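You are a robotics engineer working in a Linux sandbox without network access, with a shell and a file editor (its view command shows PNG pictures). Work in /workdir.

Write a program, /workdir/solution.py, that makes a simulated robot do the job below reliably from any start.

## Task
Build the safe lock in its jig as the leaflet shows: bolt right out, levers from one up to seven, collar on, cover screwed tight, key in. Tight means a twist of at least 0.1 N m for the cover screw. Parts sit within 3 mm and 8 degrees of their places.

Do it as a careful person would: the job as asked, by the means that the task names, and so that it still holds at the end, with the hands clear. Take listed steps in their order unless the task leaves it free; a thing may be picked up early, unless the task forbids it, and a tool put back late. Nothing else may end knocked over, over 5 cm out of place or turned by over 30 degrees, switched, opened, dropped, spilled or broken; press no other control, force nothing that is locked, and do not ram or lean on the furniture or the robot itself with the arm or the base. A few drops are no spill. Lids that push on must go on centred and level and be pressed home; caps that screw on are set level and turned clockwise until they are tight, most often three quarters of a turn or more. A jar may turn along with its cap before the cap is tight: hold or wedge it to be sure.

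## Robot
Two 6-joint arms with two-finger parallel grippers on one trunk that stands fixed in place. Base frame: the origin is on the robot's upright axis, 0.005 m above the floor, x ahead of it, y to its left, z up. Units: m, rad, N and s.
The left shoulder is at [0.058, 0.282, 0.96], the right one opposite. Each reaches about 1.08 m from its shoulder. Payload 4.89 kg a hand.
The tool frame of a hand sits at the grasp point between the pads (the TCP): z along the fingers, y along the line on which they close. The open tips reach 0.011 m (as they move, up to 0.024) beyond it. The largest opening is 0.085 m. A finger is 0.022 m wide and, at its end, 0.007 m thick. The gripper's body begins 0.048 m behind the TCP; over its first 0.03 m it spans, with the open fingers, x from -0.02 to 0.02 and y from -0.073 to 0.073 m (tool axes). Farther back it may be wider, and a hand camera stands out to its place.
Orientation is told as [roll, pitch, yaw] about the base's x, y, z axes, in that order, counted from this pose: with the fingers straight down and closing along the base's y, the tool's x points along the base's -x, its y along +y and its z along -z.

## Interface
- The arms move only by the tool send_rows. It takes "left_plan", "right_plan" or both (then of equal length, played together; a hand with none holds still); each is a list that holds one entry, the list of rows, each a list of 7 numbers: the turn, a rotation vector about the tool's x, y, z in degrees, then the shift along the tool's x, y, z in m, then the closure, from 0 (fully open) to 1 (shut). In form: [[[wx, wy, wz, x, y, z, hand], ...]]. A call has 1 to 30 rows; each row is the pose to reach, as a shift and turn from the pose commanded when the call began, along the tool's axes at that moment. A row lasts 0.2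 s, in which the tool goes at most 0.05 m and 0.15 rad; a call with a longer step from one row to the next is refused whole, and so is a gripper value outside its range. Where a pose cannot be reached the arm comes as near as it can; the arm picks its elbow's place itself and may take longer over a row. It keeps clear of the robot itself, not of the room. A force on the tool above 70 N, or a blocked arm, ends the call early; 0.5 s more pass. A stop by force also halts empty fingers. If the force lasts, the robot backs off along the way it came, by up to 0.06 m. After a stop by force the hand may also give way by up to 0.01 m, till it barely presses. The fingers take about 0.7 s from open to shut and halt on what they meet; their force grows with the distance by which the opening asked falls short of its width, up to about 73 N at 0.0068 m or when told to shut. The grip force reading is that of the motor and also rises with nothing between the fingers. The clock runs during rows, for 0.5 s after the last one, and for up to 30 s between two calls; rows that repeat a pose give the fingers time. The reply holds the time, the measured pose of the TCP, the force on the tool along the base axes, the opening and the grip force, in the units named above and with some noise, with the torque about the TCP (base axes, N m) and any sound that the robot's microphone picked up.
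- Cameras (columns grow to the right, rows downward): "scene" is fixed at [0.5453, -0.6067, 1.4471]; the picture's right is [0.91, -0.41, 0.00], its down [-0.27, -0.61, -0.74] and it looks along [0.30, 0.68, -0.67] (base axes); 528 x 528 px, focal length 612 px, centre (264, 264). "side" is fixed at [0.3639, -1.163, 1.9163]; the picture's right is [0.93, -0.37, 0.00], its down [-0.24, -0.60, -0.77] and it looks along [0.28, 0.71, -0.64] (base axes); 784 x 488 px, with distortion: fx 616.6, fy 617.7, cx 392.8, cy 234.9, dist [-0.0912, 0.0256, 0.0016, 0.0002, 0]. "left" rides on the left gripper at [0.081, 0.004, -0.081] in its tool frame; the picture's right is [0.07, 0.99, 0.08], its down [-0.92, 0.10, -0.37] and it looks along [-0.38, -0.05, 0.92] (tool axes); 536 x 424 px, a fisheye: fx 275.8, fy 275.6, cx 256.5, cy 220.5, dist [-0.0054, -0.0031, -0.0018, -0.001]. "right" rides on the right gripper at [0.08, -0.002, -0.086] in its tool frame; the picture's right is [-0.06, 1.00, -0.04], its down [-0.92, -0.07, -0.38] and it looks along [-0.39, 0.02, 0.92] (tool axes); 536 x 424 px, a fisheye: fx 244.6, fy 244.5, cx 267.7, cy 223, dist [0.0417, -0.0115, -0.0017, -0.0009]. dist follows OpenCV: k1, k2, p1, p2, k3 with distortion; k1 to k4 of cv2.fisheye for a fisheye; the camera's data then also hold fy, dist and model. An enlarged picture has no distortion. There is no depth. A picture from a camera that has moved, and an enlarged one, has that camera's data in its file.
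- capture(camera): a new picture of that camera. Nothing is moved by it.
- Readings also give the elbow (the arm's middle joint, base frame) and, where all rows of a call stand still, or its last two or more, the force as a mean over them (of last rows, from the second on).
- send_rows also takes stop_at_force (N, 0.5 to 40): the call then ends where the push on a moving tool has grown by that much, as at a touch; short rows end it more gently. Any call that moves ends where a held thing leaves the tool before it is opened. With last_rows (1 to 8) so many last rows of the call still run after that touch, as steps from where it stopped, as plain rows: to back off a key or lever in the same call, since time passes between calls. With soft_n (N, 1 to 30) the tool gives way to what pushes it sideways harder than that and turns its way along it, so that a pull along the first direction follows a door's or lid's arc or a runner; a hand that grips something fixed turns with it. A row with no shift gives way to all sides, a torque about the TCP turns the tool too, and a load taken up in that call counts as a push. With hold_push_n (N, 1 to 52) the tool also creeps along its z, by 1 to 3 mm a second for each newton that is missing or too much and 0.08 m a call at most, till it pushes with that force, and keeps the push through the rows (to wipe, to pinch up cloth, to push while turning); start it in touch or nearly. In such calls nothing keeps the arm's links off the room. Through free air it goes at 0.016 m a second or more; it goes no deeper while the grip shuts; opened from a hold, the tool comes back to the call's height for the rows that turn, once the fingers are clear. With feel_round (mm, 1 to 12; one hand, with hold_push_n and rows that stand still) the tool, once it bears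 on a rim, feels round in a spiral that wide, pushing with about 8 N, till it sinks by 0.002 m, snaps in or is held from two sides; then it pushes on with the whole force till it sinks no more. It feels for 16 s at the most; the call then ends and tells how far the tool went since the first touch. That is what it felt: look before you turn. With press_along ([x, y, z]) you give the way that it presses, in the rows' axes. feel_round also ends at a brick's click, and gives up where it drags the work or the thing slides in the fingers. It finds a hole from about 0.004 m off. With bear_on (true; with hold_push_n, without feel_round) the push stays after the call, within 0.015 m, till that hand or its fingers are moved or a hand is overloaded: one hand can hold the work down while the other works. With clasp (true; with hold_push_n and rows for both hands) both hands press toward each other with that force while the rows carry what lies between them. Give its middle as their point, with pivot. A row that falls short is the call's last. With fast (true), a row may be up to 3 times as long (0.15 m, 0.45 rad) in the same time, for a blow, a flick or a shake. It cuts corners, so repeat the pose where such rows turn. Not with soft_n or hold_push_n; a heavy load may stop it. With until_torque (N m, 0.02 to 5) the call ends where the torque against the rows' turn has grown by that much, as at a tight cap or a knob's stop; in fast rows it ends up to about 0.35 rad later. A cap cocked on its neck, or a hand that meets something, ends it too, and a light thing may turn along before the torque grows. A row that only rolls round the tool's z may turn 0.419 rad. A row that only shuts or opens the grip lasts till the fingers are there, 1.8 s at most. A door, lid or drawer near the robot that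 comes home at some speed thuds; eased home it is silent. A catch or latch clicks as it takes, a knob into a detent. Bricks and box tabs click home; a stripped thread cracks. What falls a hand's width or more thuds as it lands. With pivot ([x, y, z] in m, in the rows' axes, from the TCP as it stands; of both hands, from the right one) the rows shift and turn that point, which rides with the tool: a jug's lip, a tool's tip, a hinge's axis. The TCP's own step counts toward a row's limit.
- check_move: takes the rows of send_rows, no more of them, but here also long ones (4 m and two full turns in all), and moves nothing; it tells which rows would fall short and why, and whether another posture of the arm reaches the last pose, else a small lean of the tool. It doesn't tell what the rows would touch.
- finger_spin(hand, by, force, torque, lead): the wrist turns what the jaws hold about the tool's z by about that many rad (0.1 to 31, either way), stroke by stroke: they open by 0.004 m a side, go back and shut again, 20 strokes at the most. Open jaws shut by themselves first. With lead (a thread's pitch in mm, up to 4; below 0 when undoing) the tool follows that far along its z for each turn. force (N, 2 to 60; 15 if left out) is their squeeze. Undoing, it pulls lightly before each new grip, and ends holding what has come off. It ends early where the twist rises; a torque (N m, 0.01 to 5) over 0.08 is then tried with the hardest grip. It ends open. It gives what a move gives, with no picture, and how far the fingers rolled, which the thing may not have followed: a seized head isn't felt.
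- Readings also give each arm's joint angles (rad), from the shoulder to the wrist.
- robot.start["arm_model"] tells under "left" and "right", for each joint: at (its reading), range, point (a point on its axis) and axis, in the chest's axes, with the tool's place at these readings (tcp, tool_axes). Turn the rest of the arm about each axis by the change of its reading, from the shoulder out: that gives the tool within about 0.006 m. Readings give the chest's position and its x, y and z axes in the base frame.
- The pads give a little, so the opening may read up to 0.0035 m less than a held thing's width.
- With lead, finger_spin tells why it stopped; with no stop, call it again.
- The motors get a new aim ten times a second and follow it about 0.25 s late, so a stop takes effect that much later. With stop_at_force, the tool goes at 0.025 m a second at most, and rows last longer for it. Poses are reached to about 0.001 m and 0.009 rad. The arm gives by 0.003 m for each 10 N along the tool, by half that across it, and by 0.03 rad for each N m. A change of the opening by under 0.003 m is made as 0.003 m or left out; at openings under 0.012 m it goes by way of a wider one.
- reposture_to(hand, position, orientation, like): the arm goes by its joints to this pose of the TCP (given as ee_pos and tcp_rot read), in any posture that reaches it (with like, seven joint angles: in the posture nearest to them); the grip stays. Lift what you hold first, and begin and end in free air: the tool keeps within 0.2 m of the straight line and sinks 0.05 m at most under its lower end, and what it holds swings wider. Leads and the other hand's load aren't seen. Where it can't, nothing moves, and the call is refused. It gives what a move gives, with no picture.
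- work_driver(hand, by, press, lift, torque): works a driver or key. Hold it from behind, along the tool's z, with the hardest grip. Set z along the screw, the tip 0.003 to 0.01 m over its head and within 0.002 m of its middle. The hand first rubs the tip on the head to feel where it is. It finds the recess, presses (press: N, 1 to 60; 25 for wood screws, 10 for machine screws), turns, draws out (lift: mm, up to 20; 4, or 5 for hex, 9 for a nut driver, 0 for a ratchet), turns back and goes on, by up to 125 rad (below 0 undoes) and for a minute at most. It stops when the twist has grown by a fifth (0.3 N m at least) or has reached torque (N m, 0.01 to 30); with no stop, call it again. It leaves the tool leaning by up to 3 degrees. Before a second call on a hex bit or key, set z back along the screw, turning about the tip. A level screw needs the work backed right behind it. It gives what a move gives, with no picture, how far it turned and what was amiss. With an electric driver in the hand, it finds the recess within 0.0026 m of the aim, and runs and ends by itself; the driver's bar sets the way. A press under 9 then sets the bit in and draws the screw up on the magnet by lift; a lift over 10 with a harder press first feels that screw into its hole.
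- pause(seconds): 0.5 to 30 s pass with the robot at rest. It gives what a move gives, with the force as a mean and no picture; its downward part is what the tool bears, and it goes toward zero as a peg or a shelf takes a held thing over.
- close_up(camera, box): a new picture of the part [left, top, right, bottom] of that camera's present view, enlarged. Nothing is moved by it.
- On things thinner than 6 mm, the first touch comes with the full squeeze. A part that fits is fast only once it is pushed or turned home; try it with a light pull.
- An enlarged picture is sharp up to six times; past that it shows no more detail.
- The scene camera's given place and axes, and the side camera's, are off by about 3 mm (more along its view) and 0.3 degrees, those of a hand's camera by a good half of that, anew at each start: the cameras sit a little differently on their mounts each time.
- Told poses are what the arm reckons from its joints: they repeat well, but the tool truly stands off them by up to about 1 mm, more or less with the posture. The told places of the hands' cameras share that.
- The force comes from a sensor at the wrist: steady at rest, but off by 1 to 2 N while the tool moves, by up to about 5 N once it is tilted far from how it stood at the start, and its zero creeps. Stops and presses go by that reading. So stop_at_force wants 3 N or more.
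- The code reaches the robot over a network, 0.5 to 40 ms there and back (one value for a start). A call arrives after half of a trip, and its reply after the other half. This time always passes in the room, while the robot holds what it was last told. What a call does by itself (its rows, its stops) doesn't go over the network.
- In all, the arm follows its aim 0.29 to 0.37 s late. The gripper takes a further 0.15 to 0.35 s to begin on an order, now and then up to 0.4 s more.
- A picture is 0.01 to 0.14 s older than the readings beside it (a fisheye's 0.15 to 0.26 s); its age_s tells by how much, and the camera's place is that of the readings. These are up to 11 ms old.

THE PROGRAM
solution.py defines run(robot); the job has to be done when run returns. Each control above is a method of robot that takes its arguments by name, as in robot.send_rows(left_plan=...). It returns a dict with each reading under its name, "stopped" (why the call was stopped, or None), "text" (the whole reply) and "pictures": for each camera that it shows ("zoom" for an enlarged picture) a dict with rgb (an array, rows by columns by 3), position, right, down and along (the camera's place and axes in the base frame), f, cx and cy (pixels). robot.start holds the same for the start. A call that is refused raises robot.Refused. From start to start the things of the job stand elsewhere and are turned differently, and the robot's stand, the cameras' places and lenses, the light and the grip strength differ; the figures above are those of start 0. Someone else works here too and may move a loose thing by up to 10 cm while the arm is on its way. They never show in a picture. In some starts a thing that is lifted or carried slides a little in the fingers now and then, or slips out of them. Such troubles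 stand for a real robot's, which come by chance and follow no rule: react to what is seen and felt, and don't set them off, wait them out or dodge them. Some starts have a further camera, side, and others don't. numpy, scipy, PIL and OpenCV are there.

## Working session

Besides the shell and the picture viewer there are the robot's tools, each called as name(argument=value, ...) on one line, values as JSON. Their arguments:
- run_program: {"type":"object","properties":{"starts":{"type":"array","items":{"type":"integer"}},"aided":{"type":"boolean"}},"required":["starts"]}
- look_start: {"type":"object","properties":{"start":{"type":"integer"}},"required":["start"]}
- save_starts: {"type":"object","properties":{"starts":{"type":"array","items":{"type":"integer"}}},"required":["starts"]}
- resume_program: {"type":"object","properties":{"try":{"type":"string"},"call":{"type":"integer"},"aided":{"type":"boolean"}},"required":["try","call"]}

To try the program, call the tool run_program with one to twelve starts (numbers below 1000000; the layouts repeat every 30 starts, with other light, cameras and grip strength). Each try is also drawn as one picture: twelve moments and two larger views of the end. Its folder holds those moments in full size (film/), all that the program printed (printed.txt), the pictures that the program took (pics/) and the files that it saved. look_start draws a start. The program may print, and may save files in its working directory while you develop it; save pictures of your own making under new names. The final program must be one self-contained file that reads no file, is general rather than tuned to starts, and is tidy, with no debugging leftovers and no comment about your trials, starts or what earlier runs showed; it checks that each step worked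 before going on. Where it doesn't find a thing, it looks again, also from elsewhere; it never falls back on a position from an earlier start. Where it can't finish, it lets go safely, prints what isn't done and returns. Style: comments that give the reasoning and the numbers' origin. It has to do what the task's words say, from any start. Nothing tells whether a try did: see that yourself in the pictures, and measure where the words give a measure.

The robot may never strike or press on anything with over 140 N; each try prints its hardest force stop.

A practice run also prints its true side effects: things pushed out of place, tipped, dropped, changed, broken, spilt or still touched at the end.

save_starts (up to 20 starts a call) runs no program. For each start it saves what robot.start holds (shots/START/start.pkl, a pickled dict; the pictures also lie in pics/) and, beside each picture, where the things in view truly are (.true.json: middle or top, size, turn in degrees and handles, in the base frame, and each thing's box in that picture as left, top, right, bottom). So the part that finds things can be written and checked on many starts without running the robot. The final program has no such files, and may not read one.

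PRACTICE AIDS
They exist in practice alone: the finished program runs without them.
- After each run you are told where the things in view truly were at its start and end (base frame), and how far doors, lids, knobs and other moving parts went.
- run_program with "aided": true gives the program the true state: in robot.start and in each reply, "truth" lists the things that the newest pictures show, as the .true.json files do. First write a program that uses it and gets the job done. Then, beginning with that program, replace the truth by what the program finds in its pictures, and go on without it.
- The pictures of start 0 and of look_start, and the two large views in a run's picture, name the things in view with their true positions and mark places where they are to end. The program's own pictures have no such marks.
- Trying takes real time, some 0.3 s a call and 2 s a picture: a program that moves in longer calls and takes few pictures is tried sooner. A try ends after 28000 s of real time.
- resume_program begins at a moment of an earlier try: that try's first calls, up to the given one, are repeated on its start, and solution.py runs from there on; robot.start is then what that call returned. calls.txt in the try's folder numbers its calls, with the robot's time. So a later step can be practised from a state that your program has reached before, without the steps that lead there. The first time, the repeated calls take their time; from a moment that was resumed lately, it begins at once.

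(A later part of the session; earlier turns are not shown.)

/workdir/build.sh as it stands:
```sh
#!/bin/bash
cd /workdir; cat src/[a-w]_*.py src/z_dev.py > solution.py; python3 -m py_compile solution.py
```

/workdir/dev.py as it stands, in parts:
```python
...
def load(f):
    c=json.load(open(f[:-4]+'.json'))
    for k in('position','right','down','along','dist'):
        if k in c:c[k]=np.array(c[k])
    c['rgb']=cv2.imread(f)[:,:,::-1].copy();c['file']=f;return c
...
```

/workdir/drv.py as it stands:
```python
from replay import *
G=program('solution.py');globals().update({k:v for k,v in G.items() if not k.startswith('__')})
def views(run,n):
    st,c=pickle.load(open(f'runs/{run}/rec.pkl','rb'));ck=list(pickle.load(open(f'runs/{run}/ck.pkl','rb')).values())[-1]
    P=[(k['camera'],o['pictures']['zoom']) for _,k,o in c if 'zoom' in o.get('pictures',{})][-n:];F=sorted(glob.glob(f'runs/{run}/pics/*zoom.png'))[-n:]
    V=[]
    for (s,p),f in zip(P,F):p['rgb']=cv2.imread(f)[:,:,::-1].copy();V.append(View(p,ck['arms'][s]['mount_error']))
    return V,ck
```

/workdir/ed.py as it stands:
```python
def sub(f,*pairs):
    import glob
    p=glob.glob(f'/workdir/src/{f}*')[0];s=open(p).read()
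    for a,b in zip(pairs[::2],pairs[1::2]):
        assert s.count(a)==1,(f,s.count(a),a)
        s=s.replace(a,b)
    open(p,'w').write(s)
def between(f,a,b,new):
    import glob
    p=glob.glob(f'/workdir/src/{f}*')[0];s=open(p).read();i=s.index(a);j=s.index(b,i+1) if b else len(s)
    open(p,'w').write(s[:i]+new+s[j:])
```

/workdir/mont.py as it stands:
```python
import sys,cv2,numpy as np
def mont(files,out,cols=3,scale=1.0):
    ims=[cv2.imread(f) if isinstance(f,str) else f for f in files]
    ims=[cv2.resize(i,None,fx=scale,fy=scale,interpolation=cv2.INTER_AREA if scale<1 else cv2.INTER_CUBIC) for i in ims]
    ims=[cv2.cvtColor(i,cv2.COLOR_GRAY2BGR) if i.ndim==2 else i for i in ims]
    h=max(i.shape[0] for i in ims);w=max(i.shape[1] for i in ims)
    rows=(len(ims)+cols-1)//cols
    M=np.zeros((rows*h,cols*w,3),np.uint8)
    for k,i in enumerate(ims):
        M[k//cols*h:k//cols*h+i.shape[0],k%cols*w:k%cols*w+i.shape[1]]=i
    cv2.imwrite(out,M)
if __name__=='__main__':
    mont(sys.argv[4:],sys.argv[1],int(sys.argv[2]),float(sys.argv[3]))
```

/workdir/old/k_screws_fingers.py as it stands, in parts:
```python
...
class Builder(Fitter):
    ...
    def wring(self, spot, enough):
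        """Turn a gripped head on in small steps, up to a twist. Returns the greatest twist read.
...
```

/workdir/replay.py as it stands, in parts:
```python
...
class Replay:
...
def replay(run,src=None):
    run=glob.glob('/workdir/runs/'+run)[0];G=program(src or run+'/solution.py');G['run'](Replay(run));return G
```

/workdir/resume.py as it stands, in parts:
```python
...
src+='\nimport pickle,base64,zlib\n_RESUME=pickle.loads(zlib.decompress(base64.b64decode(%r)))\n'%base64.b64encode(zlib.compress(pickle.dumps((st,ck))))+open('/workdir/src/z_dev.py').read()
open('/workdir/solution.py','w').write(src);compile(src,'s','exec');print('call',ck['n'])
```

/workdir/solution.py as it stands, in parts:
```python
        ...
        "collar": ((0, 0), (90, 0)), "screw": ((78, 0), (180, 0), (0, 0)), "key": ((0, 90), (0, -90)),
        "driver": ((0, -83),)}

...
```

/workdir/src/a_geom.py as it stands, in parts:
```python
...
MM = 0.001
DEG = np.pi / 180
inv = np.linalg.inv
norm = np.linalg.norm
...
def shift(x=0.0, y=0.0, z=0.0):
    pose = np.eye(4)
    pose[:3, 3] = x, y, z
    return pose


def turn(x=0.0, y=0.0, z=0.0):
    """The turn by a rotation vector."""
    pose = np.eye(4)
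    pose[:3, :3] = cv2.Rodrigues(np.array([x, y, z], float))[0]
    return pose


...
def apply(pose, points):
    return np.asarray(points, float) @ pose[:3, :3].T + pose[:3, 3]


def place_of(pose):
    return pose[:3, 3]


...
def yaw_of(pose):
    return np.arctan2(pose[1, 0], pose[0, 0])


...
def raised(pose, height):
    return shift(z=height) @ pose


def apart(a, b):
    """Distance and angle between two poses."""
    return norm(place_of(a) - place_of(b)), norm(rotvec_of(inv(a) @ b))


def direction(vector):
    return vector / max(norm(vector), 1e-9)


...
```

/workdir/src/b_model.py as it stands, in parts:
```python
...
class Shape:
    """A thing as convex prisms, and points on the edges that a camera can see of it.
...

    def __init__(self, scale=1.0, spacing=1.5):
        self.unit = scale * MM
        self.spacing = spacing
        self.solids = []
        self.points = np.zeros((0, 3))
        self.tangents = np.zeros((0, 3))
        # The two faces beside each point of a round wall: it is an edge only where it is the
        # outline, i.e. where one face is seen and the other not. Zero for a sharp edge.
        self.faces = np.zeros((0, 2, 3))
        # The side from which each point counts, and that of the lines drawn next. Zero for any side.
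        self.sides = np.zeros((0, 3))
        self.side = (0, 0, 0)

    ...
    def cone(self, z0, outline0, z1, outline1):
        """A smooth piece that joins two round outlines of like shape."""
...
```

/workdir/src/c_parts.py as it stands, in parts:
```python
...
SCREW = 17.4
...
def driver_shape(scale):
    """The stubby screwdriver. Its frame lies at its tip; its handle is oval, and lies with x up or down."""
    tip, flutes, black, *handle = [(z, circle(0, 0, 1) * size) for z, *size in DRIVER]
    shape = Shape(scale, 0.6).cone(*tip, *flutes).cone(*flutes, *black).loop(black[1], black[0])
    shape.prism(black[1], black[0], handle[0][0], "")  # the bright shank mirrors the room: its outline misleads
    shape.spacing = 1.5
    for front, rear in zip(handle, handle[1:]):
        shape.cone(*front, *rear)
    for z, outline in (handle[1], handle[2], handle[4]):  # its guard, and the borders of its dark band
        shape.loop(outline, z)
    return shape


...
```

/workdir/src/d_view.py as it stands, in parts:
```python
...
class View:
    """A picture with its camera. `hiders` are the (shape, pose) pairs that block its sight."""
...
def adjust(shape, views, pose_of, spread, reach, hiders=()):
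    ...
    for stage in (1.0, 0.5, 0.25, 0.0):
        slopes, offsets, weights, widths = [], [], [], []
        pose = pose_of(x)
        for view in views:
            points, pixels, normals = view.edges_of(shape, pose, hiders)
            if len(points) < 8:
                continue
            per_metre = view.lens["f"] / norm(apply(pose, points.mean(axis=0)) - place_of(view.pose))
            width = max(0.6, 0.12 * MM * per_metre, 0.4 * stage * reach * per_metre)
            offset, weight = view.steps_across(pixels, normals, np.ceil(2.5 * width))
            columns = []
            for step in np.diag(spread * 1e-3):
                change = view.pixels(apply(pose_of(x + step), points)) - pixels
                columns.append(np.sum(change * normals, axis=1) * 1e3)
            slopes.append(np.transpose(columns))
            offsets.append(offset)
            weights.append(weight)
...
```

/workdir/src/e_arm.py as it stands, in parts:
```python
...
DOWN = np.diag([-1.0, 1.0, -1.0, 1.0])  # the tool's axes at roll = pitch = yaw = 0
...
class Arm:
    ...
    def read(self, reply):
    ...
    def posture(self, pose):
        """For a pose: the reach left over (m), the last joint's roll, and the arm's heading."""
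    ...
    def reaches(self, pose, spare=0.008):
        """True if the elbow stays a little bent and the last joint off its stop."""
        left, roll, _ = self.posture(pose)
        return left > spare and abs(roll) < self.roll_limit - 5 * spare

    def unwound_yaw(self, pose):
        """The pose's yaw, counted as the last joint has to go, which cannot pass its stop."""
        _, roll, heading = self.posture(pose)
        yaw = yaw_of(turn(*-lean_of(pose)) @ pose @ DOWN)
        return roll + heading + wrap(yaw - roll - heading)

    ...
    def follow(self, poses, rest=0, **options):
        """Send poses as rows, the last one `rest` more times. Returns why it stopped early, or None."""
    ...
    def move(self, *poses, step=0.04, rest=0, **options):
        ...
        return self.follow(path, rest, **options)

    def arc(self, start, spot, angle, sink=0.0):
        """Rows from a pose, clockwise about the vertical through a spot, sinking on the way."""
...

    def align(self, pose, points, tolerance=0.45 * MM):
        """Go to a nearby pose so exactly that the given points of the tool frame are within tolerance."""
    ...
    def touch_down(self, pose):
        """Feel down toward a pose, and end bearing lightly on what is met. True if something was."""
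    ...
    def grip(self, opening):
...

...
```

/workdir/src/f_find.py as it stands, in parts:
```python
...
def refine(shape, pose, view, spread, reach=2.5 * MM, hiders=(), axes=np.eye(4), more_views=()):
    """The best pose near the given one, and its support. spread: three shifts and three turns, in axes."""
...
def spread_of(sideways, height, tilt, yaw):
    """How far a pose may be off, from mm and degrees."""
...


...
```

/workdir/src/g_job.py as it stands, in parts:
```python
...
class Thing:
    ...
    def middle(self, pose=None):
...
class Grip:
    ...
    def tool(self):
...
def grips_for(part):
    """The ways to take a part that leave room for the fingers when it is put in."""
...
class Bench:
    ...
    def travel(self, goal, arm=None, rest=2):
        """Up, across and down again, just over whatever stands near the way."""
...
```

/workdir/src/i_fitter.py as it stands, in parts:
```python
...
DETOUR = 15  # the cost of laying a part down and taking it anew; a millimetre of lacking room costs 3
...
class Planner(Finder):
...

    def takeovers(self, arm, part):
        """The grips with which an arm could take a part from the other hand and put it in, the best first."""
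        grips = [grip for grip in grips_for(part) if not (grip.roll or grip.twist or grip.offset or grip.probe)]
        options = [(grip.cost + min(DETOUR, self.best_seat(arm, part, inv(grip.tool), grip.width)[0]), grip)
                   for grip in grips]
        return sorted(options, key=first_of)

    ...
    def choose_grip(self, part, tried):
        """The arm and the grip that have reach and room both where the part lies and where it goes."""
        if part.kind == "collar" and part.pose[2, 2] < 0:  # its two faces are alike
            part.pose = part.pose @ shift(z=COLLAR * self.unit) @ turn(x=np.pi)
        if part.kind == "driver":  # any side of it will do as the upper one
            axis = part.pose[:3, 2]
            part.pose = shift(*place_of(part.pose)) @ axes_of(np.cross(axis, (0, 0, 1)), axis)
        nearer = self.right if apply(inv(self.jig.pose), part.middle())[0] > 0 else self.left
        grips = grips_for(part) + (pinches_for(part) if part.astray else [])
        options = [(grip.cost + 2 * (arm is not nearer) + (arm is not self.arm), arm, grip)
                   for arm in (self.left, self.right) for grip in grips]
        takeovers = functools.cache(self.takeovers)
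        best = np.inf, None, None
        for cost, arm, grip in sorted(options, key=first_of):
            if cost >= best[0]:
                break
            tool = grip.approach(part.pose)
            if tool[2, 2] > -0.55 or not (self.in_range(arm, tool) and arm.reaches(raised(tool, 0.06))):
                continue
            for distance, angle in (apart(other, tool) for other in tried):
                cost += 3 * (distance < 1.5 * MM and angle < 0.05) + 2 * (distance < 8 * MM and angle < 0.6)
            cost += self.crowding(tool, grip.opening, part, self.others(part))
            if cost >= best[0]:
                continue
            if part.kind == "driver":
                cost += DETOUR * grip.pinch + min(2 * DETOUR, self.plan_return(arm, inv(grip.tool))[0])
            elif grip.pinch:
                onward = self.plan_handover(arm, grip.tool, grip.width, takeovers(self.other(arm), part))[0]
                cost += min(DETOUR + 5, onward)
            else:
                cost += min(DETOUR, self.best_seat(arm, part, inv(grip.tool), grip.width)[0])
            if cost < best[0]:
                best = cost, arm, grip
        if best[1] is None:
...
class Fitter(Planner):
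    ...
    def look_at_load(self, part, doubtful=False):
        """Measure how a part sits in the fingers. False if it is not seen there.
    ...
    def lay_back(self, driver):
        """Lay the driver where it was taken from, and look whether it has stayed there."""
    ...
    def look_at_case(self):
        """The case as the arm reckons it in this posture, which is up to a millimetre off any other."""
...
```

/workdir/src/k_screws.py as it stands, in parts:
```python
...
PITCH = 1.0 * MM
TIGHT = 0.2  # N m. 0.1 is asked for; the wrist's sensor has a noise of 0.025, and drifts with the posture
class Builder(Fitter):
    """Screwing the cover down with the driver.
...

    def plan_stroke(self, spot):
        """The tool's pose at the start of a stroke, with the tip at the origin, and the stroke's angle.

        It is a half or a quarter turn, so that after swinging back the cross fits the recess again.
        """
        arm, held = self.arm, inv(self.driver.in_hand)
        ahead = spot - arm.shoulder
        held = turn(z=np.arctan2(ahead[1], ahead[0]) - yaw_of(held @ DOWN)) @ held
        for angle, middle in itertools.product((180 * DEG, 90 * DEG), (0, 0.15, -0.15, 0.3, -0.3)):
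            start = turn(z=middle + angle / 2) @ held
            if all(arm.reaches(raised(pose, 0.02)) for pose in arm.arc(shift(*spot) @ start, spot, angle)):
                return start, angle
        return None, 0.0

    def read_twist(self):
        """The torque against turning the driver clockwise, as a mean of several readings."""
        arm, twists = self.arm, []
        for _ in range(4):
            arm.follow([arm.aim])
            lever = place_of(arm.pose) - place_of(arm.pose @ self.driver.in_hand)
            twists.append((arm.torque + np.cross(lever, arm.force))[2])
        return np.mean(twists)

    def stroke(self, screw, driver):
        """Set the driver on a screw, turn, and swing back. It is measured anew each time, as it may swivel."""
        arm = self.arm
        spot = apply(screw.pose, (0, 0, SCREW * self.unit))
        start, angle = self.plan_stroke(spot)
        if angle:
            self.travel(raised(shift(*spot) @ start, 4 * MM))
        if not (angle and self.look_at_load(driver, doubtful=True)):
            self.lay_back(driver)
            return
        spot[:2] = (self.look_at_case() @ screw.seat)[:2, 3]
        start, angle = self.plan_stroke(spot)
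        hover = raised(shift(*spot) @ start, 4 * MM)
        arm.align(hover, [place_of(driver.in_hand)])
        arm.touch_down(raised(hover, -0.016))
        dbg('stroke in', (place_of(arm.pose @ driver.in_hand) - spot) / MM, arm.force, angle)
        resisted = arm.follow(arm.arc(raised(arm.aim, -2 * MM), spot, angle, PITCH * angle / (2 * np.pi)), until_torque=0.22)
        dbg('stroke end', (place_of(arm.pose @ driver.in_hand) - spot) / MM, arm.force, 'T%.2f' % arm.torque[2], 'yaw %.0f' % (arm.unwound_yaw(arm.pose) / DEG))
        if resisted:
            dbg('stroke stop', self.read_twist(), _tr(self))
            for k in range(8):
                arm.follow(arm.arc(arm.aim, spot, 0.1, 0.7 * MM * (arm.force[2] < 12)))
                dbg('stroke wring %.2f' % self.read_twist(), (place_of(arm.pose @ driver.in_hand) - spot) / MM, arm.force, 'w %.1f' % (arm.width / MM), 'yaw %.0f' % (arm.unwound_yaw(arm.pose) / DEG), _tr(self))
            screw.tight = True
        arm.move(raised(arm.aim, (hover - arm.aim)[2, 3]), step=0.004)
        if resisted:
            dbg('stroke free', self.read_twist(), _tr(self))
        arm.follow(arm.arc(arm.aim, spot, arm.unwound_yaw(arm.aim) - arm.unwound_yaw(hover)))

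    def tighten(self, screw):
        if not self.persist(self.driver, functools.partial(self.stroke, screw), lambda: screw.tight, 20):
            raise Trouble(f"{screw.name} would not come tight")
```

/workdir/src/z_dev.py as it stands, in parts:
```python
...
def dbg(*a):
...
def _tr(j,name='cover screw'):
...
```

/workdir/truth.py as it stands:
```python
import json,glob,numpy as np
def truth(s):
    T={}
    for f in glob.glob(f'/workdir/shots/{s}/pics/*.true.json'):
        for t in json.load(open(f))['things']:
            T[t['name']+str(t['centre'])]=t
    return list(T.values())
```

```bash
cd /workdir
python3 - <<'E'
from ed import *
between('k_','    def stroke(','    def tighten','''    def wring(self, spot):
        """Turn a screw on in small steps until it is hard to turn. Returns the twist last read."""
        arm, twist = self.arm, 0.0
        for _ in range(8):
            rows = arm.arc(arm.aim, spot, 0.09, 0.7 * MM * (arm.force[2] < 8))
            if twist > 2 * TIGHT or not arm.reaches(rows[-1]) or arm.follow(rows):
                break
            twist = self.read_twist()
            dbg('stroke wring %.2f' % twist, arm.force, 'w %.1f' % (arm.width / MM), 'yaw %.0f' % (arm.unwound_yaw(arm.pose) / DEG))
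        arm.follow(arm.arc(arm.aim, spot, -0.05))  # under load the tip sticks in the recess
        dbg('stroke eased', arm.torque[2])
        return twist

    def stroke(self, screw, driver):
        """Set the driver on a screw, turn, and swing back. It creeps in the pads, so it is measured each time."""
        arm = self.arm
        spot = apply(screw.pose, (0, 0, SCREW * self.unit + 4 * MM))
        hover, angle = self.plan_stroke(spot)
        if angle:
            self.travel(hover)
            spot[:2] = (self.look_at_case() @ screw.seat)[:2, 3]
            hover, angle = self.plan_stroke(spot) if self.look_at_load(driver, doubtful=True) else (None, 0)
        held = apply(driver.in_hand, (0, 0, 76 * self.unit)) - (0, 0, 10 * MM)  # from the middle of the pads
        if not angle or norm(held) > 8 * MM:
            dbg('NOTE retake', held / MM, angle)
            self.lay_back(driver)  # to take it anew
            return
        arm.align(hover, [place_of(driver.in_hand)], 0.6 * MM)
        arm.touch_down(raised(hover, -0.017))
        dbg('stroke in', (place_of(arm.pose @ driver.in_hand) - spot) / MM, arm.force, '%.0f' % (angle / DEG), 'held', held / MM)
        # 2 mm more make the push 6 N, and let the tip drop as it finds the recess.
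        rows = arm.arc(raised(arm.aim, -2 * MM), spot, angle, PITCH * angle / (2 * np.pi))
        twist = self.wring(spot) if arm.follow(rows, until_torque=0.22) else 0.0
        dbg('stroke end', (place_of(arm.pose @ driver.in_hand) - spot) / MM, arm.force, 'T%.2f' % arm.torque[2], 'yaw %.0f' % (arm.unwound_yaw(arm.pose) / DEG))
        arm.move(raised(arm.aim, (hover - arm.aim)[2, 3]), step=0.004, rest=1)
        if twist:
            free = self.read_twist()
            screw.tight = twist - free > TIGHT
            dbg('stroke free %.2f' % free, arm.force, _tr(self))
        if not screw.tight:
            arm.follow(arm.arc(arm.aim, spot, arm.unwound_yaw(arm.aim) - arm.unwound_yaw(hover)))

''')
sub('k_','''        """The tool's pose at the start of a stroke, with the tip at the origin, and the stroke's angle.
''','''        """The tool's pose at the start of a stroke, with the tip at a spot, and the stroke's angle (0: out of reach).
''','''            start = turn(z=middle + angle / 2) @ held
''','''            start = shift(*spot) @ turn(z=middle + angle / 2) @ held
''','raised(pose, 0.02)) for pose in arm.arc(shift(*spot) @ start,','raised(pose, -0.01)) for pose in arm.arc(start,','lambda: screw.tight, 20)','lambda: screw.tight, 70)')
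sub('b_','spacing=1.5):','spacing=1.5, exactness=0.12):','''        self.spacing = spacing
''','''        self.spacing = spacing
        self.exactness = exactness * MM
''')
sub('d_','0.12 * MM * per_metre','shape.exactness * per_metre')
sub('c_','Shape(scale, 0.6).cone(*tip','Shape(scale, 0.8, 0.25).cone(*tip')
E
./build.sh; cat > d3.py <<'E'
from drv import *
import time
np.set_printoptions(precision=1,suppress=True,linewidth=170)
class R0:n=0;clock=0;truth=[]
G['_ROB'][0]=R0
for run in ['018_start1','012_start10','012_start11','012_start12','012_start2','012_start3','012_start30','012_start4','012_start6','012_start7','012_start9','009_start5','009_start8']:
    R=Replay('runs/'+run);ck=list(pickle.load(open(f'runs/{run}/ck.pkl','rb')).values())[0];G['_RESUME']=(None,ck)
    j=Builder(R);G['_restore'](j);k=0
    for i,(n,kw,o) in enumerate(R.calls[:19]):
        for p in o.get('pictures',{}).values():f=R.files[k];k+=1
    p['rgb']=cv2.imread(f)[:,:,::-1].copy();v=View(p,j.right.mount_error);R0.truth=o['truth'];d=j.driver;j.arm=j.right
    for t in j.parts[:-1]:t.pose=raised(j.jig.pose@t.seat,t.proud)
    G['_LOG'].clear();G['_spot'](j,d,v,apply(j.jig.pose,(.35,0,0)),.16)
    if not d.known:print(run,'not found');continue
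    sup=refine(d.shape,d.pose,v,spread_of(.1,.1,.1,.1))[1];t=time.time();a,g=j.choose_grip(d,[]);d.in_hand=inv(g.tool);out=[]
    for sw in(0,-9,9):
        d.in_hand=shift(z=.01)@turn(y=sw*DEG)@shift(z=-.01)@inv(g.tool);out.append([round(j.plan_stroke(apply(s.pose,(0,0,.021)))[1]/DEG) for s in j.screws])
    print(run,'%.2f'%sup,G['_vs'](j,d),apply(inv(j.jig.pose),d.middle())[:2]*100,a.side,G['_LOG'][-1].split()[6],'pitch %.0f roll %.0f'%(g.pitch/DEG,np.arcsin(g.axes[0,1])/DEG),g.pinch,'%.1fs'%(time.time()-t),out)
    if run in('012_start3','012_start9'):
        P=d.pose;m=shift(*d.middle());d.in_hand=None;o=[]
        for y in range(-80,81,5):
            d.pose=m@turn(z=y*DEG-yaw_of(P))@inv(m)@P;a,g=j.choose_grip(d,[]);o.append('%d:%s%s/%.0f/%.0f'%(y,a.side[0],G['_LOG'][-1].split()[6],g.pitch/DEG,np.arcsin(g.axes[0,1])/DEG))
        print(*o)
E
python3 d3.py
```

```text
018_start1 not found
012_start10 0.89 err [-0.7  1.  -2.8] yaw 28/28 tilt 82/0 [37.6  7.8] right -1.2 pitch 60 roll 0 False 0.1s [[90, 180], [90, 180], [90, 90]]
012_start11 0.69 err [-3.6  3.8 -1.8] yaw 61/68 tilt 85/0 [36.8  1.7] right -1.2 pitch 60 roll 0 False 0.1s [[90, 90], [90, 90], [90, 90]]
012_start12 0.66 err [-2.1  1.8 -3.6] yaw 57/63 tilt 84/0 [41.   4.3] right -1.2 pitch 60 roll 0 False 0.0s [[180, 180], [180, 180], [180, 180]]
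012_start2 0.81 err [ 0.5  0.6 -1.7] yaw -10/-9 tilt 83/0 [39.  -4.8] right -1.2 pitch 60 roll 0 False 0.1s [[90, 90], [90, 90], [90, 90]]
012_start3 0.81 err [ 0.3 -0.8 -3. ] yaw -63/-63 tilt 83/0 [37.4 -8.9] right -1.2 pitch 60 roll 0 False 0.1s [[90, 90], [90, 90], [90, 90]]
-80:r-1.2/60/0 -75:r-1.2/60/0 -70:r-1.2/60/0 -65:r-1.2/60/0 -60:r-1.2/60/0 -55:r-1.2/60/0 -50:r-1.2/60/0 -45:r-1.2/60/0 -40:r-1.2/60/0 -35:r-1.2/60/0 -30:r-1.2/60/0 -25:r-1.2/60/0 -20:r-1.2/60/0 -15:r-1.2/60/0 -10:r-0.6/60/6 -5:r0.0/60/12 0:r-0.9/60/-3 5:r-1.2/60/0 10:r-1.2/60/0 15:r-1.2/60/0 20:r-1.2/60/0 25:r-1.2/60/0 30:r-1.2/60/0 35:r-1.2/60/0 40:r-1.2/60/0 45:r-1.2/60/0 50:r-1.2/60/0 55:r-1.2/60/0 60:r-1.2/60/0 65:r-1.2/60/0 70:r-1.2/60/0 75:r-1.2/60/0 80:r-1.2/60/0
012_start30 0.84 err [-0.6 -0.7 -2.9] yaw -51/-51 tilt 83/0 [35.4  1.6] right -1.2 pitch 60 roll 0 False 0.0s [[180, 180], [180, 180], [180, 180]]
012_start4 0.82 err [ 0.  -1.  -1.2] yaw -10/-10 tilt 82/0 [33.8  9.1] right -0.3 pitch 60 roll 9 False 0.0s [[180, 180], [180, 180], [180, 180]]
012_start6 0.82 err [ 1.6  0.2 -3. ] yaw 69/70 tilt 82/0 [41.6 -5.8] right -1.2 pitch 60 roll 0 False 0.1s [[90, 90], [180, 90], [90, 90]]
012_start7 0.79 err [ 1.3 -1.4 -3.9] yaw -26/-25 tilt 83/0 [36.5 -1.6] right -1.2 pitch 60 roll 0 False 0.1s [[90, 90], [90, 180], [90, 90]]
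012_start9 0.79 err [ 1.4  0.7 -2.4] yaw 28/29 tilt 83/0 [ 37.5 -13.6] right -1.2 pitch 60 roll 0 False 0.0s [[180, 180], [180, 180], [180, 180]]
-80:r-1.2/60/0 -75:r-1.2/60/0 -70:r-1.2/60/0 -65:r-1.2/60/0 -60:r-1.2/60/0 -55:r-1.2/60/0 -50:r-1.2/60/0 -45:r-1.2/60/0 -40:r-1.2/60/0 -35:r-1.2/60/0 -30:r-1.2/60/0 -25:r-1.2/60/0 -20:r-0.9/60/3 -15:r-0.3/60/9 -10:r-0.3/60/-9 -5:r-1.2/60/0 0:r-1.2/60/0 5:r-1.2/60/0 10:r-1.2/60/0 15:r-1.2/60/0 20:r-1.2/60/0 25:r-1.2/60/0 30:r-1.2/60/0 35:r-1.2/60/0 40:r-1.2/60/0 45:r-1.2/60/0 50:r-1.2/60/0 55:r-1.2/60/0 60:r-1.2/60/0 65:r-1.2/60/0 70:r-1.2/60/0 75:r-1.2/60/0 80:r-1.2/60/0Traceback (most recent call last):
  File "/workdir/d3.py", line 7, in <module>
    R=Replay('runs/'+run);ck=list(pickle.load(open(f'runs/{run}/ck.pkl','rb')).values())[0];G['_RESUME']=(None,ck)
                                              ~~~~^^^^^^^^^^^^^^^^^^^^^^^^^^^
FileNotFoundError: [Errno 2] No such file or directory: 'runs/009_start5/ck.pkl'
```

```bash
cd /workdir && cat > d4.py <<'E'
from drv import *
from truth import truth
np.set_printoptions(precision=0,suppress=True,linewidth=170)
class R0:n=0;clock=0;truth=[]
G['_ROB'][0]=R0
for run in ['018_start1','012_start10','012_start11','012_start2','012_start3','012_start6','012_start7']:
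    R=Replay('runs/'+run);ck=list(pickle.load(open(f'runs/{run}/ck.pkl','rb')).values())[0];G['_RESUME']=(None,ck)
    j=Builder(R);G['_restore'](j);a=j.right;out=[]
    for pitch in (60,44):
      g=[g for g in grips_for(j.driver) if abs(g.pitch-pitch*DEG)<1e-3 and abs(g.axes[0,1])<1e-6][0]
      for s in j.screws:
        spot=apply(j.jig.pose@s.seat,(0,0,.017));ahead=spot-a.shoulder;held=turn(z=np.arctan2(ahead[1],ahead[0])-yaw_of(g.tool@DOWN))@g.tool
        for sp,lean in((.008,0),(.004,2)):
            tl=turn(*lean*DEG*direction(np.cross(ahead,(0,0,1))))
            ok=[y for y in range(-130,131,2) if a.reaches(shift(*spot)@tl@turn(z=y*DEG)@held,sp)];out.append((min(ok),max(ok)))
    print(run,j.jig.pose[:2,3]*1e3,*out)
E
python3 d4.py
```

```text
018_start1 [851. -53.] (-100, 98) (-108, 104) (-100, 98) (-106, 104) (-96, 92) (-100, 96) (-94, 92) (-98, 96)
012_start10 [846.  12.] (-88, 86) (-94, 92) (-90, 88) (-98, 96) (-86, 84) (-90, 88) (-88, 86) (-92, 90)
012_start11 [828.  67.] (-86, 86) (-92, 92) (-82, 82) (-88, 88) (-86, 84) (-90, 88) (-84, 82) (-86, 86)
012_start2 [848. 139.] (-58, 60) (-66, 66) (-58, 60) (-66, 66) (-66, 68) (-70, 72) (-66, 68) (-70, 72)
012_start3 [863.  17.] (-84, 82) (-90, 88) (-80, 80) (-86, 86) (-84, 82) (-88, 86) (-82, 80) (-86, 84)
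012_start6 [865. -18.] (-90, 88) (-96, 94) (-86, 84) (-92, 90) (-88, 86) (-92, 90) (-86, 84) (-90, 88)
012_start7 [852.   6.] (-88, 86) (-94, 92) (-90, 88) (-96, 94) (-86, 84) (-90, 88) (-88, 86) (-92, 90)
```

```bash
cd /workdir && python3 - <<'E'
from ed import *
between('k_','    def plan_stroke(','    def read_twist','')
sub('i_','''    def takeovers(''','''    def plan_stroke(self, arm, in_hand, screw):
        """The tool's pose with the driver's tip 4 mm over a screw, and how far it can swing (0: out of reach).

        A stroke is 10 degrees over a half or a quarter turn, so that the cross finds the recess again at its start.
        """
        spot = apply(screw.pose, (0, 0, SCREW * self.unit + 4 * MM))
        ahead = spot - arm.shoulder
        held = turn(z=np.arctan2(ahead[1], ahead[0]) - yaw_of(inv(in_hand) @ DOWN)) @ inv(in_hand)
        for yaw, angle in np.array([(95, 190), (65, 100), (50, 100)]) * DEG:
            hover = shift(*spot) @ turn(z=yaw) @ held
            if all(arm.reaches(pose, 0.005) for pose in arm.arc(hover, spot, angle)):
                return hover, angle
        return None, 0.0

    def takeovers(''',
'''                cost += DETOUR * grip.pinch + min(''','''                unfit = grip.pinch or not all(self.plan_stroke(arm, inv(grip.tool), screw)[1] for screw in self.screws)
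                cost += DETOUR * unfit + min(''',
'''        options = [(grip.cost + 2 * (arm is not nearer) + (arm is not self.arm), arm, grip)''',
'''        across = 8 if part.kind == "driver" else 2  # the cost of reaching over to the other arm's side
        options = [(grip.cost + across * (arm is not nearer) + (arm is not self.arm), arm, grip)''')
between('k_','        spot = apply(screw.pose','        held = apply(driver','''        hover, angle = self.plan_stroke(arm, driver.in_hand, screw)
        if angle and apart(arm.aim, hover)[0] > 0.01:
            self.travel(hover)
            screw.pose = raised(self.look_at_case() @ screw.seat, screw.proud)
        seen = self.look_at_load(driver, doubtful=True)
        hover, angle = self.plan_stroke(arm, driver.in_hand, screw)
        spot = place_of(screw.pose)
''')
sub('k_','if not angle or norm(held) > 8 * MM:','if not (seen and angle and norm(held) < 8 * MM):',
'''        arm.align(hover,''','''        if apart(arm.aim, hover)[1] > 0.15:
            self.travel(hover)
        arm.align(hover,''')
E
./build.sh
```

```text
(no output)
```

run_program(starts=[2,3,5,13,18,12], aided=true)

```text
start 2: the program ran to its end; ended at 40 s after 22 calls; force stops 0; side effects: none; picture: runs/026_start2/film.png
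truly, at the start (base frame, m): red marked lever middle [0.774, 0.35, 0.751], turned -98.0 degrees; white marked lever middle [0.819, 0.433, 0.751], turned -85.0 degrees; green marked lever middle [0.765, 0.424, 0.751], turned -91.0 degrees; yellow marked lever middle [0.715, 0.416, 0.751], turned -80.0 degrees; blue marked lever middle [0.878, 0.438, 0.751], turned -86.0 degrees; orange marked lever middle [0.823, 0.334, 0.751], turned -82.0 degrees; black marked lever middle [0.718, 0.324, 0.751], turned -85.0 degrees; lever collar middle [0.886, 0.338, 0.752], turned -85.0 degrees; lock bolt middle [0.725, -0.045, 0.744], turned -68.0 degrees; lock cover middle [0.847, -0.086, 0.739], turned 96.0 degrees; safe key middle [0.941, -0.026, 0.782], turned -85.0 degrees; cover screw middle [0.941, -0.069, 0.76], turned -85.0 degrees; cover screw middle [0.944, -0.112, 0.76], turned -85.0 degrees
truly, at the end (base frame, m): red marked lever middle [0.774, 0.35, 0.751], turned -98.0 degrees; white marked lever middle [0.819, 0.433, 0.751], turned -85.0 degrees; green marked lever middle [0.765, 0.424, 0.751], turned -91.0 degrees; yellow marked lever middle [0.715, 0.416, 0.751], turned -80.0 degrees; blue marked lever middle [0.878, 0.438, 0.751], turned -86.0 degrees; orange marked lever middle [0.823, 0.334, 0.751], turned -82.0 degrees; black marked lever middle [0.718, 0.324, 0.751], turned -85.0 degrees; lever collar middle [0.886, 0.338, 0.752], turned -85.0 degrees; lock bolt middle [0.725, -0.045, 0.744], turned -68.0 degrees; lock cover middle [0.847, -0.086, 0.739], turned 96.0 degrees; safe key middle [0.941, -0.026, 0.782], turned -85.0 degrees; cover screw middle [0.941, -0.069, 0.76], turned -85.0 degrees; cover screw middle [0.944, -0.112, 0.76],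 turned -85.0 degrees; stubby screwdriver middle [0.831, -0.254, 0.748], turned -9.0 degrees
KeyError('block')

start 3: the program ran to its end; ended at 40 s after 22 calls; force stops 0; side effects: none; picture: runs/026_start3/film.png
truly, at the start (base frame, m): red marked lever middle [0.797, 0.21, 0.76], turned -88.0 degrees; white marked lever middle [0.736, 0.31, 0.76], turned 83.0 degrees; green marked lever middle [0.852, 0.216, 0.76], turned -91.0 degrees; yellow marked lever middle [0.795, 0.316, 0.76], turned 93.0 degrees; blue marked lever middle [0.909, 0.288, 0.76], turned -90.0 degrees; orange marked lever middle [0.855, 0.291, 0.76], turned -91.0 degrees; black marked lever middle [0.739, 0.208, 0.76], turned -86.0 degrees; lever collar middle [0.911, 0.213, 0.761], turned -88.0 degrees; lock bolt middle [0.664, -0.215, 0.753], turned -82.0 degrees; lock cover middle [0.757, -0.185, 0.749], turned -67.0 degrees; safe key middle [0.945, -0.151, 0.792], turned -88.0 degrees; cover screw middle [0.943, -0.196, 0.77], turned -88.0 degrees; cover screw middle [0.944, -0.241, 0.77], turned -88.0 degrees
truly, at the end (base frame, m): red marked lever middle [0.797, 0.21, 0.76], turned -88.0 degrees; white marked lever middle [0.736, 0.31, 0.76], turned 83.0 degrees; green marked lever middle [0.852, 0.216, 0.76], turned -91.0 degrees; yellow marked lever middle [0.795, 0.316, 0.76], turned 93.0 degrees; blue marked lever middle [0.909, 0.288, 0.76], turned -90.0 degrees; orange marked lever middle [0.855, 0.291, 0.76], turned -91.0 degrees; black marked lever middle [0.739, 0.208, 0.76], turned -86.0 degrees; lever collar middle [0.911, 0.213, 0.761], turned -88.0 degrees; lock bolt middle [0.664, -0.215, 0.753], turned -82.0 degrees; lock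 cover middle [0.757, -0.185, 0.749], turned -67.0 degrees; safe key middle [0.945, -0.151, 0.792], turned -88.0 degrees; cover screw middle [0.943, -0.196, 0.77], turned -88.0 degrees; cover screw middle [0.944, -0.241, 0.77], turned -88.0 degrees; stubby screwdriver middle [0.783, -0.359, 0.758], turned -63.0 degrees; leaflet middle [1.12, -0.095, 0.87], turned -78.0 degrees
KeyError('block')

start 5: the program ran to its end; ended at 41 s after 22 calls; force stops 0; side effects: none; picture: runs/026_start5/film.png
truly, at the start (base frame, m): red marked lever middle [0.869, 0.086, 0.754], turned -74.0 degrees; white marked lever middle [0.924, 0.174, 0.754], turned -100.0 degrees; green marked lever middle [0.917, 0.095, 0.754], turned -86.0 degrees; yellow marked lever middle [0.817, 0.196, 0.754], turned -95.0 degrees; blue marked lever middle [0.817, 0.113, 0.754], turned -102.0 degrees; orange marked lever middle [0.872, 0.191, 0.754], turned -95.0 degrees; black marked lever middle [0.978, 0.161, 0.754], turned -107.0 degrees; lever collar middle [0.977, 0.08, 0.754], turned -95.0 degrees; lock bolt middle [0.718, -0.306, 0.746], turned -133.0 degrees; lock cover middle [0.865, -0.319, 0.742], turned 74.0 degrees; safe key middle [0.967, -0.288, 0.783], turned -95.0 degrees; cover screw middle [0.959, -0.33, 0.762], turned -95.0 degrees; cover screw middle [0.955, -0.372, 0.762], turned -95.0 degrees
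truly, at the end (base frame, m): red marked lever middle [0.869, 0.086, 0.754], turned -74.0 degrees; white marked lever middle [0.924, 0.174, 0.754], turned -100.0 degrees; green marked lever middle [0.917, 0.095, 0.754], turned -86.0 degrees; yellow marked lever middle [0.817, 0.196, 0.754], turned -95.0 degrees; blue marked lever middle [0.817, 0.113, 0.754], turned -102.0 degrees; orange marked lever middle [0.872, 0.191, 0.754], turned -95.0 degrees; black marked lever middle [0.978, 0.161, 0.754], turned -107.0 degrees; lever collar middle [0.977, 0.08, 0.754], turned -95.0 degrees; lock bolt middle [0.718, -0.306, 0.746], turned -133.0 degrees; lock cover middle [0.865, -0.319, 0.742], turned 74.0 degrees; safe key middle [0.967, -0.288, 0.783], turned -95.0 degrees; cover screw middle [0.959, -0.33, 0.762], turned -95.0 degrees; cover screw middle [0.955, -0.372, 0.762], turned -95.0 degrees; stubby screwdriver middle [0.913, -0.512, 0.75], turned -79.0 degrees; leaflet middle [1.179, -0.202, 0.859], turned -100.0 degrees
KeyError('block')

start 13: the program ran to its end; ended at 42 s after 23 calls; force stops 0; side effects: none; picture: runs/026_start13/film.png
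truly, at the start (base frame, m): red marked lever middle [0.826, 0.12, 0.767], turned -91.0 degrees; white marked lever middle [0.89, 0.218, 0.767], turned -92.0 degrees; green marked lever middle [0.828, 0.209, 0.767], turned -96.0 degrees; yellow marked lever middle [0.776, 0.219, 0.767], turned -92.0 degrees; blue marked lever middle [0.886, 0.134, 0.767], turned 84.0 degrees; orange marked lever middle [0.938, 0.201, 0.767], turned 81.0 degrees; black marked lever middle [0.77, 0.143, 0.767], turned -93.0 degrees; lever collar middle [0.94, 0.118, 0.768], turned -91.0 degrees; lock bolt middle [0.733, -0.133, 0.76], turned -102.0 degrees; lock cover middle [0.838, -0.27, 0.755], turned -73.0 degrees; safe key middle [0.956, -0.248, 0.799], turned -91.0 degrees; cover screw middle [0.952, -0.292, 0.777], turned -91.0 degrees; cover screw middle [0.951, -0.337, 0.777], turned -91.0 degrees; stubby screwdriver middle [0.916, -0.386, 0.764], turned -6.0 degrees
truly, at the end (base frame, m): red marked lever middle [0.826, 0.12, 0.767], turned -91.0 degrees; white marked lever middle [0.89, 0.218, 0.767], turned -92.0 degrees; green marked lever middle [0.828, 0.209, 0.767], turned -96.0 degrees; yellow marked lever middle [0.776, 0.219, 0.767], turned -92.0 degrees; blue marked lever middle [0.886, 0.134, 0.767], turned 84.0 degrees; orange marked lever middle [0.938, 0.201, 0.767], turned 81.0 degrees; black marked lever middle [0.77, 0.143, 0.767], turned -93.0 degrees; lever collar middle [0.94, 0.118, 0.768], turned -91.0 degrees; lock bolt middle [0.733, -0.133, 0.76], turned -102.0 degrees; lock cover middle [0.838, -0.27, 0.755], turned -73.0 degrees; safe key middle [0.956, -0.248, 0.799], turned -91.0 degrees; cover screw middle [0.952, -0.292, 0.777],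 turned -91.0 degrees; cover screw middle [0.951, -0.337, 0.777], turned -91.0 degrees; stubby screwdriver middle [0.916, -0.386, 0.764], turned -6.0 degrees
KeyError('block')

start 18: the program ran to its end; ended at 41 s after 22 calls; force stops 0; side effects: none; picture: runs/026_start18/film.png
truly, at the start (base frame, m): red marked lever middle [0.766, 0.274, 0.767], turned -95.0 degrees; white marked lever middle [0.82, 0.37, 0.767], turned -97.0 degrees; green marked lever middle [0.712, 0.266, 0.767], turned -67.0 degrees; yellow marked lever middle [0.768, 0.371, 0.767], turned -89.0 degrees; blue marked lever middle [0.713, 0.367, 0.767], turned -88.0 degrees; orange marked lever middle [0.828, 0.271, 0.767], turned 91.0 degrees; black marked lever middle [0.882, 0.364, 0.767], turned 87.0 degrees; lever collar middle [0.884, 0.272, 0.768], turned -89.0 degrees; lock bolt middle [0.649, -0.212, 0.76], turned 102.0 degrees; lock cover middle [0.765, -0.123, 0.755], turned -103.0 degrees; safe key middle [0.914, -0.094, 0.798], turned -89.0 degrees; cover screw middle [0.91, -0.138, 0.776], turned -89.0 degrees; cover screw middle [0.91, -0.182, 0.776], turned -89.0 degrees
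truly, at the end (base frame, m): red marked lever middle [0.766, 0.274, 0.767], turned -95.0 degrees; white marked lever middle [0.82, 0.37, 0.767], turned -97.0 degrees; green marked lever middle [0.712, 0.266, 0.767], turned -67.0 degrees; yellow marked lever middle [0.768, 0.371, 0.767], turned -89.0 degrees; blue marked lever middle [0.713, 0.367, 0.767], turned -88.0 degrees; orange marked lever middle [0.828, 0.271, 0.767], turned 91.0 degrees; black marked lever middle [0.882, 0.364, 0.767], turned 87.0 degrees; lever collar middle [0.884, 0.272, 0.768], turned -89.0 degrees; lock bolt middle [0.649, -0.212, 0.76], turned 102.0 degrees; lock cover middle [0.765, -0.123, 0.755], turned -103.0 degrees; safe key middle [0.914, -0.094, 0.798], turned -89.0 degrees; cover screw middle [0.91, -0.138, 0.776], turned -89.0 degrees; cover screw middle [0.91, -0.182, 0.776], turned -89.0 degrees; stubby screwdriver middle [0.897, -0.271, 0.764], turned 24.0 degrees; leaflet middle [1.131, 0.023, 0.889], turned -82.0 degrees
KeyError('block')

start 12: the program ran to its end; ended at 40 s after 22 calls; force stops 0; side effects: none; picture: runs/026_start12/film.png
truly, at the start (base frame, m): red marked lever middle [0.853, 0.28, 0.761], turned -96.0 degrees; white marked lever middle [0.849, 0.199, 0.761], turned -105.0 degrees; green marked lever middle [0.795, 0.283, 0.761], turned 93.0 degrees; yellow marked lever middle [0.9, 0.288, 0.761], turned 98.0 degrees; blue marked lever middle [0.737, 0.286, 0.761], turned 87.0 degrees; orange marked lever middle [0.737, 0.196, 0.761], turned 87.0 degrees; black marked lever middle [0.793, 0.185, 0.761], turned -96.0 degrees; lever collar middle [0.9, 0.181, 0.762], turned -92.0 degrees; lock bolt middle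 [0.641, -0.307, 0.753], turned 59.0 degrees; lock cover middle [0.776, -0.28, 0.749], turned -180.0 degrees; safe key middle [0.913, -0.186, 0.792], turned -92.0 degrees; cover screw middle [0.906, -0.23, 0.77], turned -92.0 degrees; cover screw middle [0.905, -0.274, 0.77], turned -92.0 degrees; stubby screwdriver middle [0.871, -0.424, 0.758], turned 63.0 degrees
truly, at the end (base frame, m): red marked lever middle [0.853, 0.28, 0.761], turned -96.0 degrees; white marked lever middle [0.849, 0.199, 0.761], turned -105.0 degrees; green marked lever middle [0.795, 0.283, 0.761], turned 93.0 degrees; yellow marked lever middle [0.9, 0.288, 0.761], turned 98.0 degrees; blue marked lever middle [0.737, 0.286, 0.761], turned 87.0 degrees; orange marked lever middle [0.737, 0.196, 0.761], turned 87.0 degrees; black marked lever middle [0.793, 0.185, 0.761], turned -96.0 degrees; lever collar middle [0.9, 0.181, 0.762], turned -92.0 degrees; lock bolt middle [0.641, -0.307, 0.753], turned 59.0 degrees; lock cover middle [0.776, -0.28, 0.749], turned -180.0 degrees; safe key middle [0.913, -0.186, 0.792], turned -92.0 degrees; cover screw middle [0.906, -0.23, 0.77], turned -92.0 degrees; cover screw middle [0.905, -0.274, 0.77], turned -92.0 degrees; stubby screwdriver middle [0.871, -0.424, 0.758], turned 63.0 degrees; leaflet middle [1.123, -0.15, 0.877], turned -104.0 degrees
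KeyError('block')
```

```bash
cd /workdir && python3 - <<'E'
from ed import *
sub('h_','"driver": ((0, -83),)}','"driver": ((0, -83),), "block": ((0, 0),)}')
E
./build.sh; python3 - <<'E'
import sys;sys.path.insert(0,'/workdir')
from replay import *
G=replay('018_start12','/workdir/solution.py');print([l[:80] for l in G['_LOG'] if '=====' in l][-2:])
E
```

```text
End('replay diverges at call 240: send_rows')
['[201 346s] ===== screw 1', '[223 374s] ===== screw 2']
```

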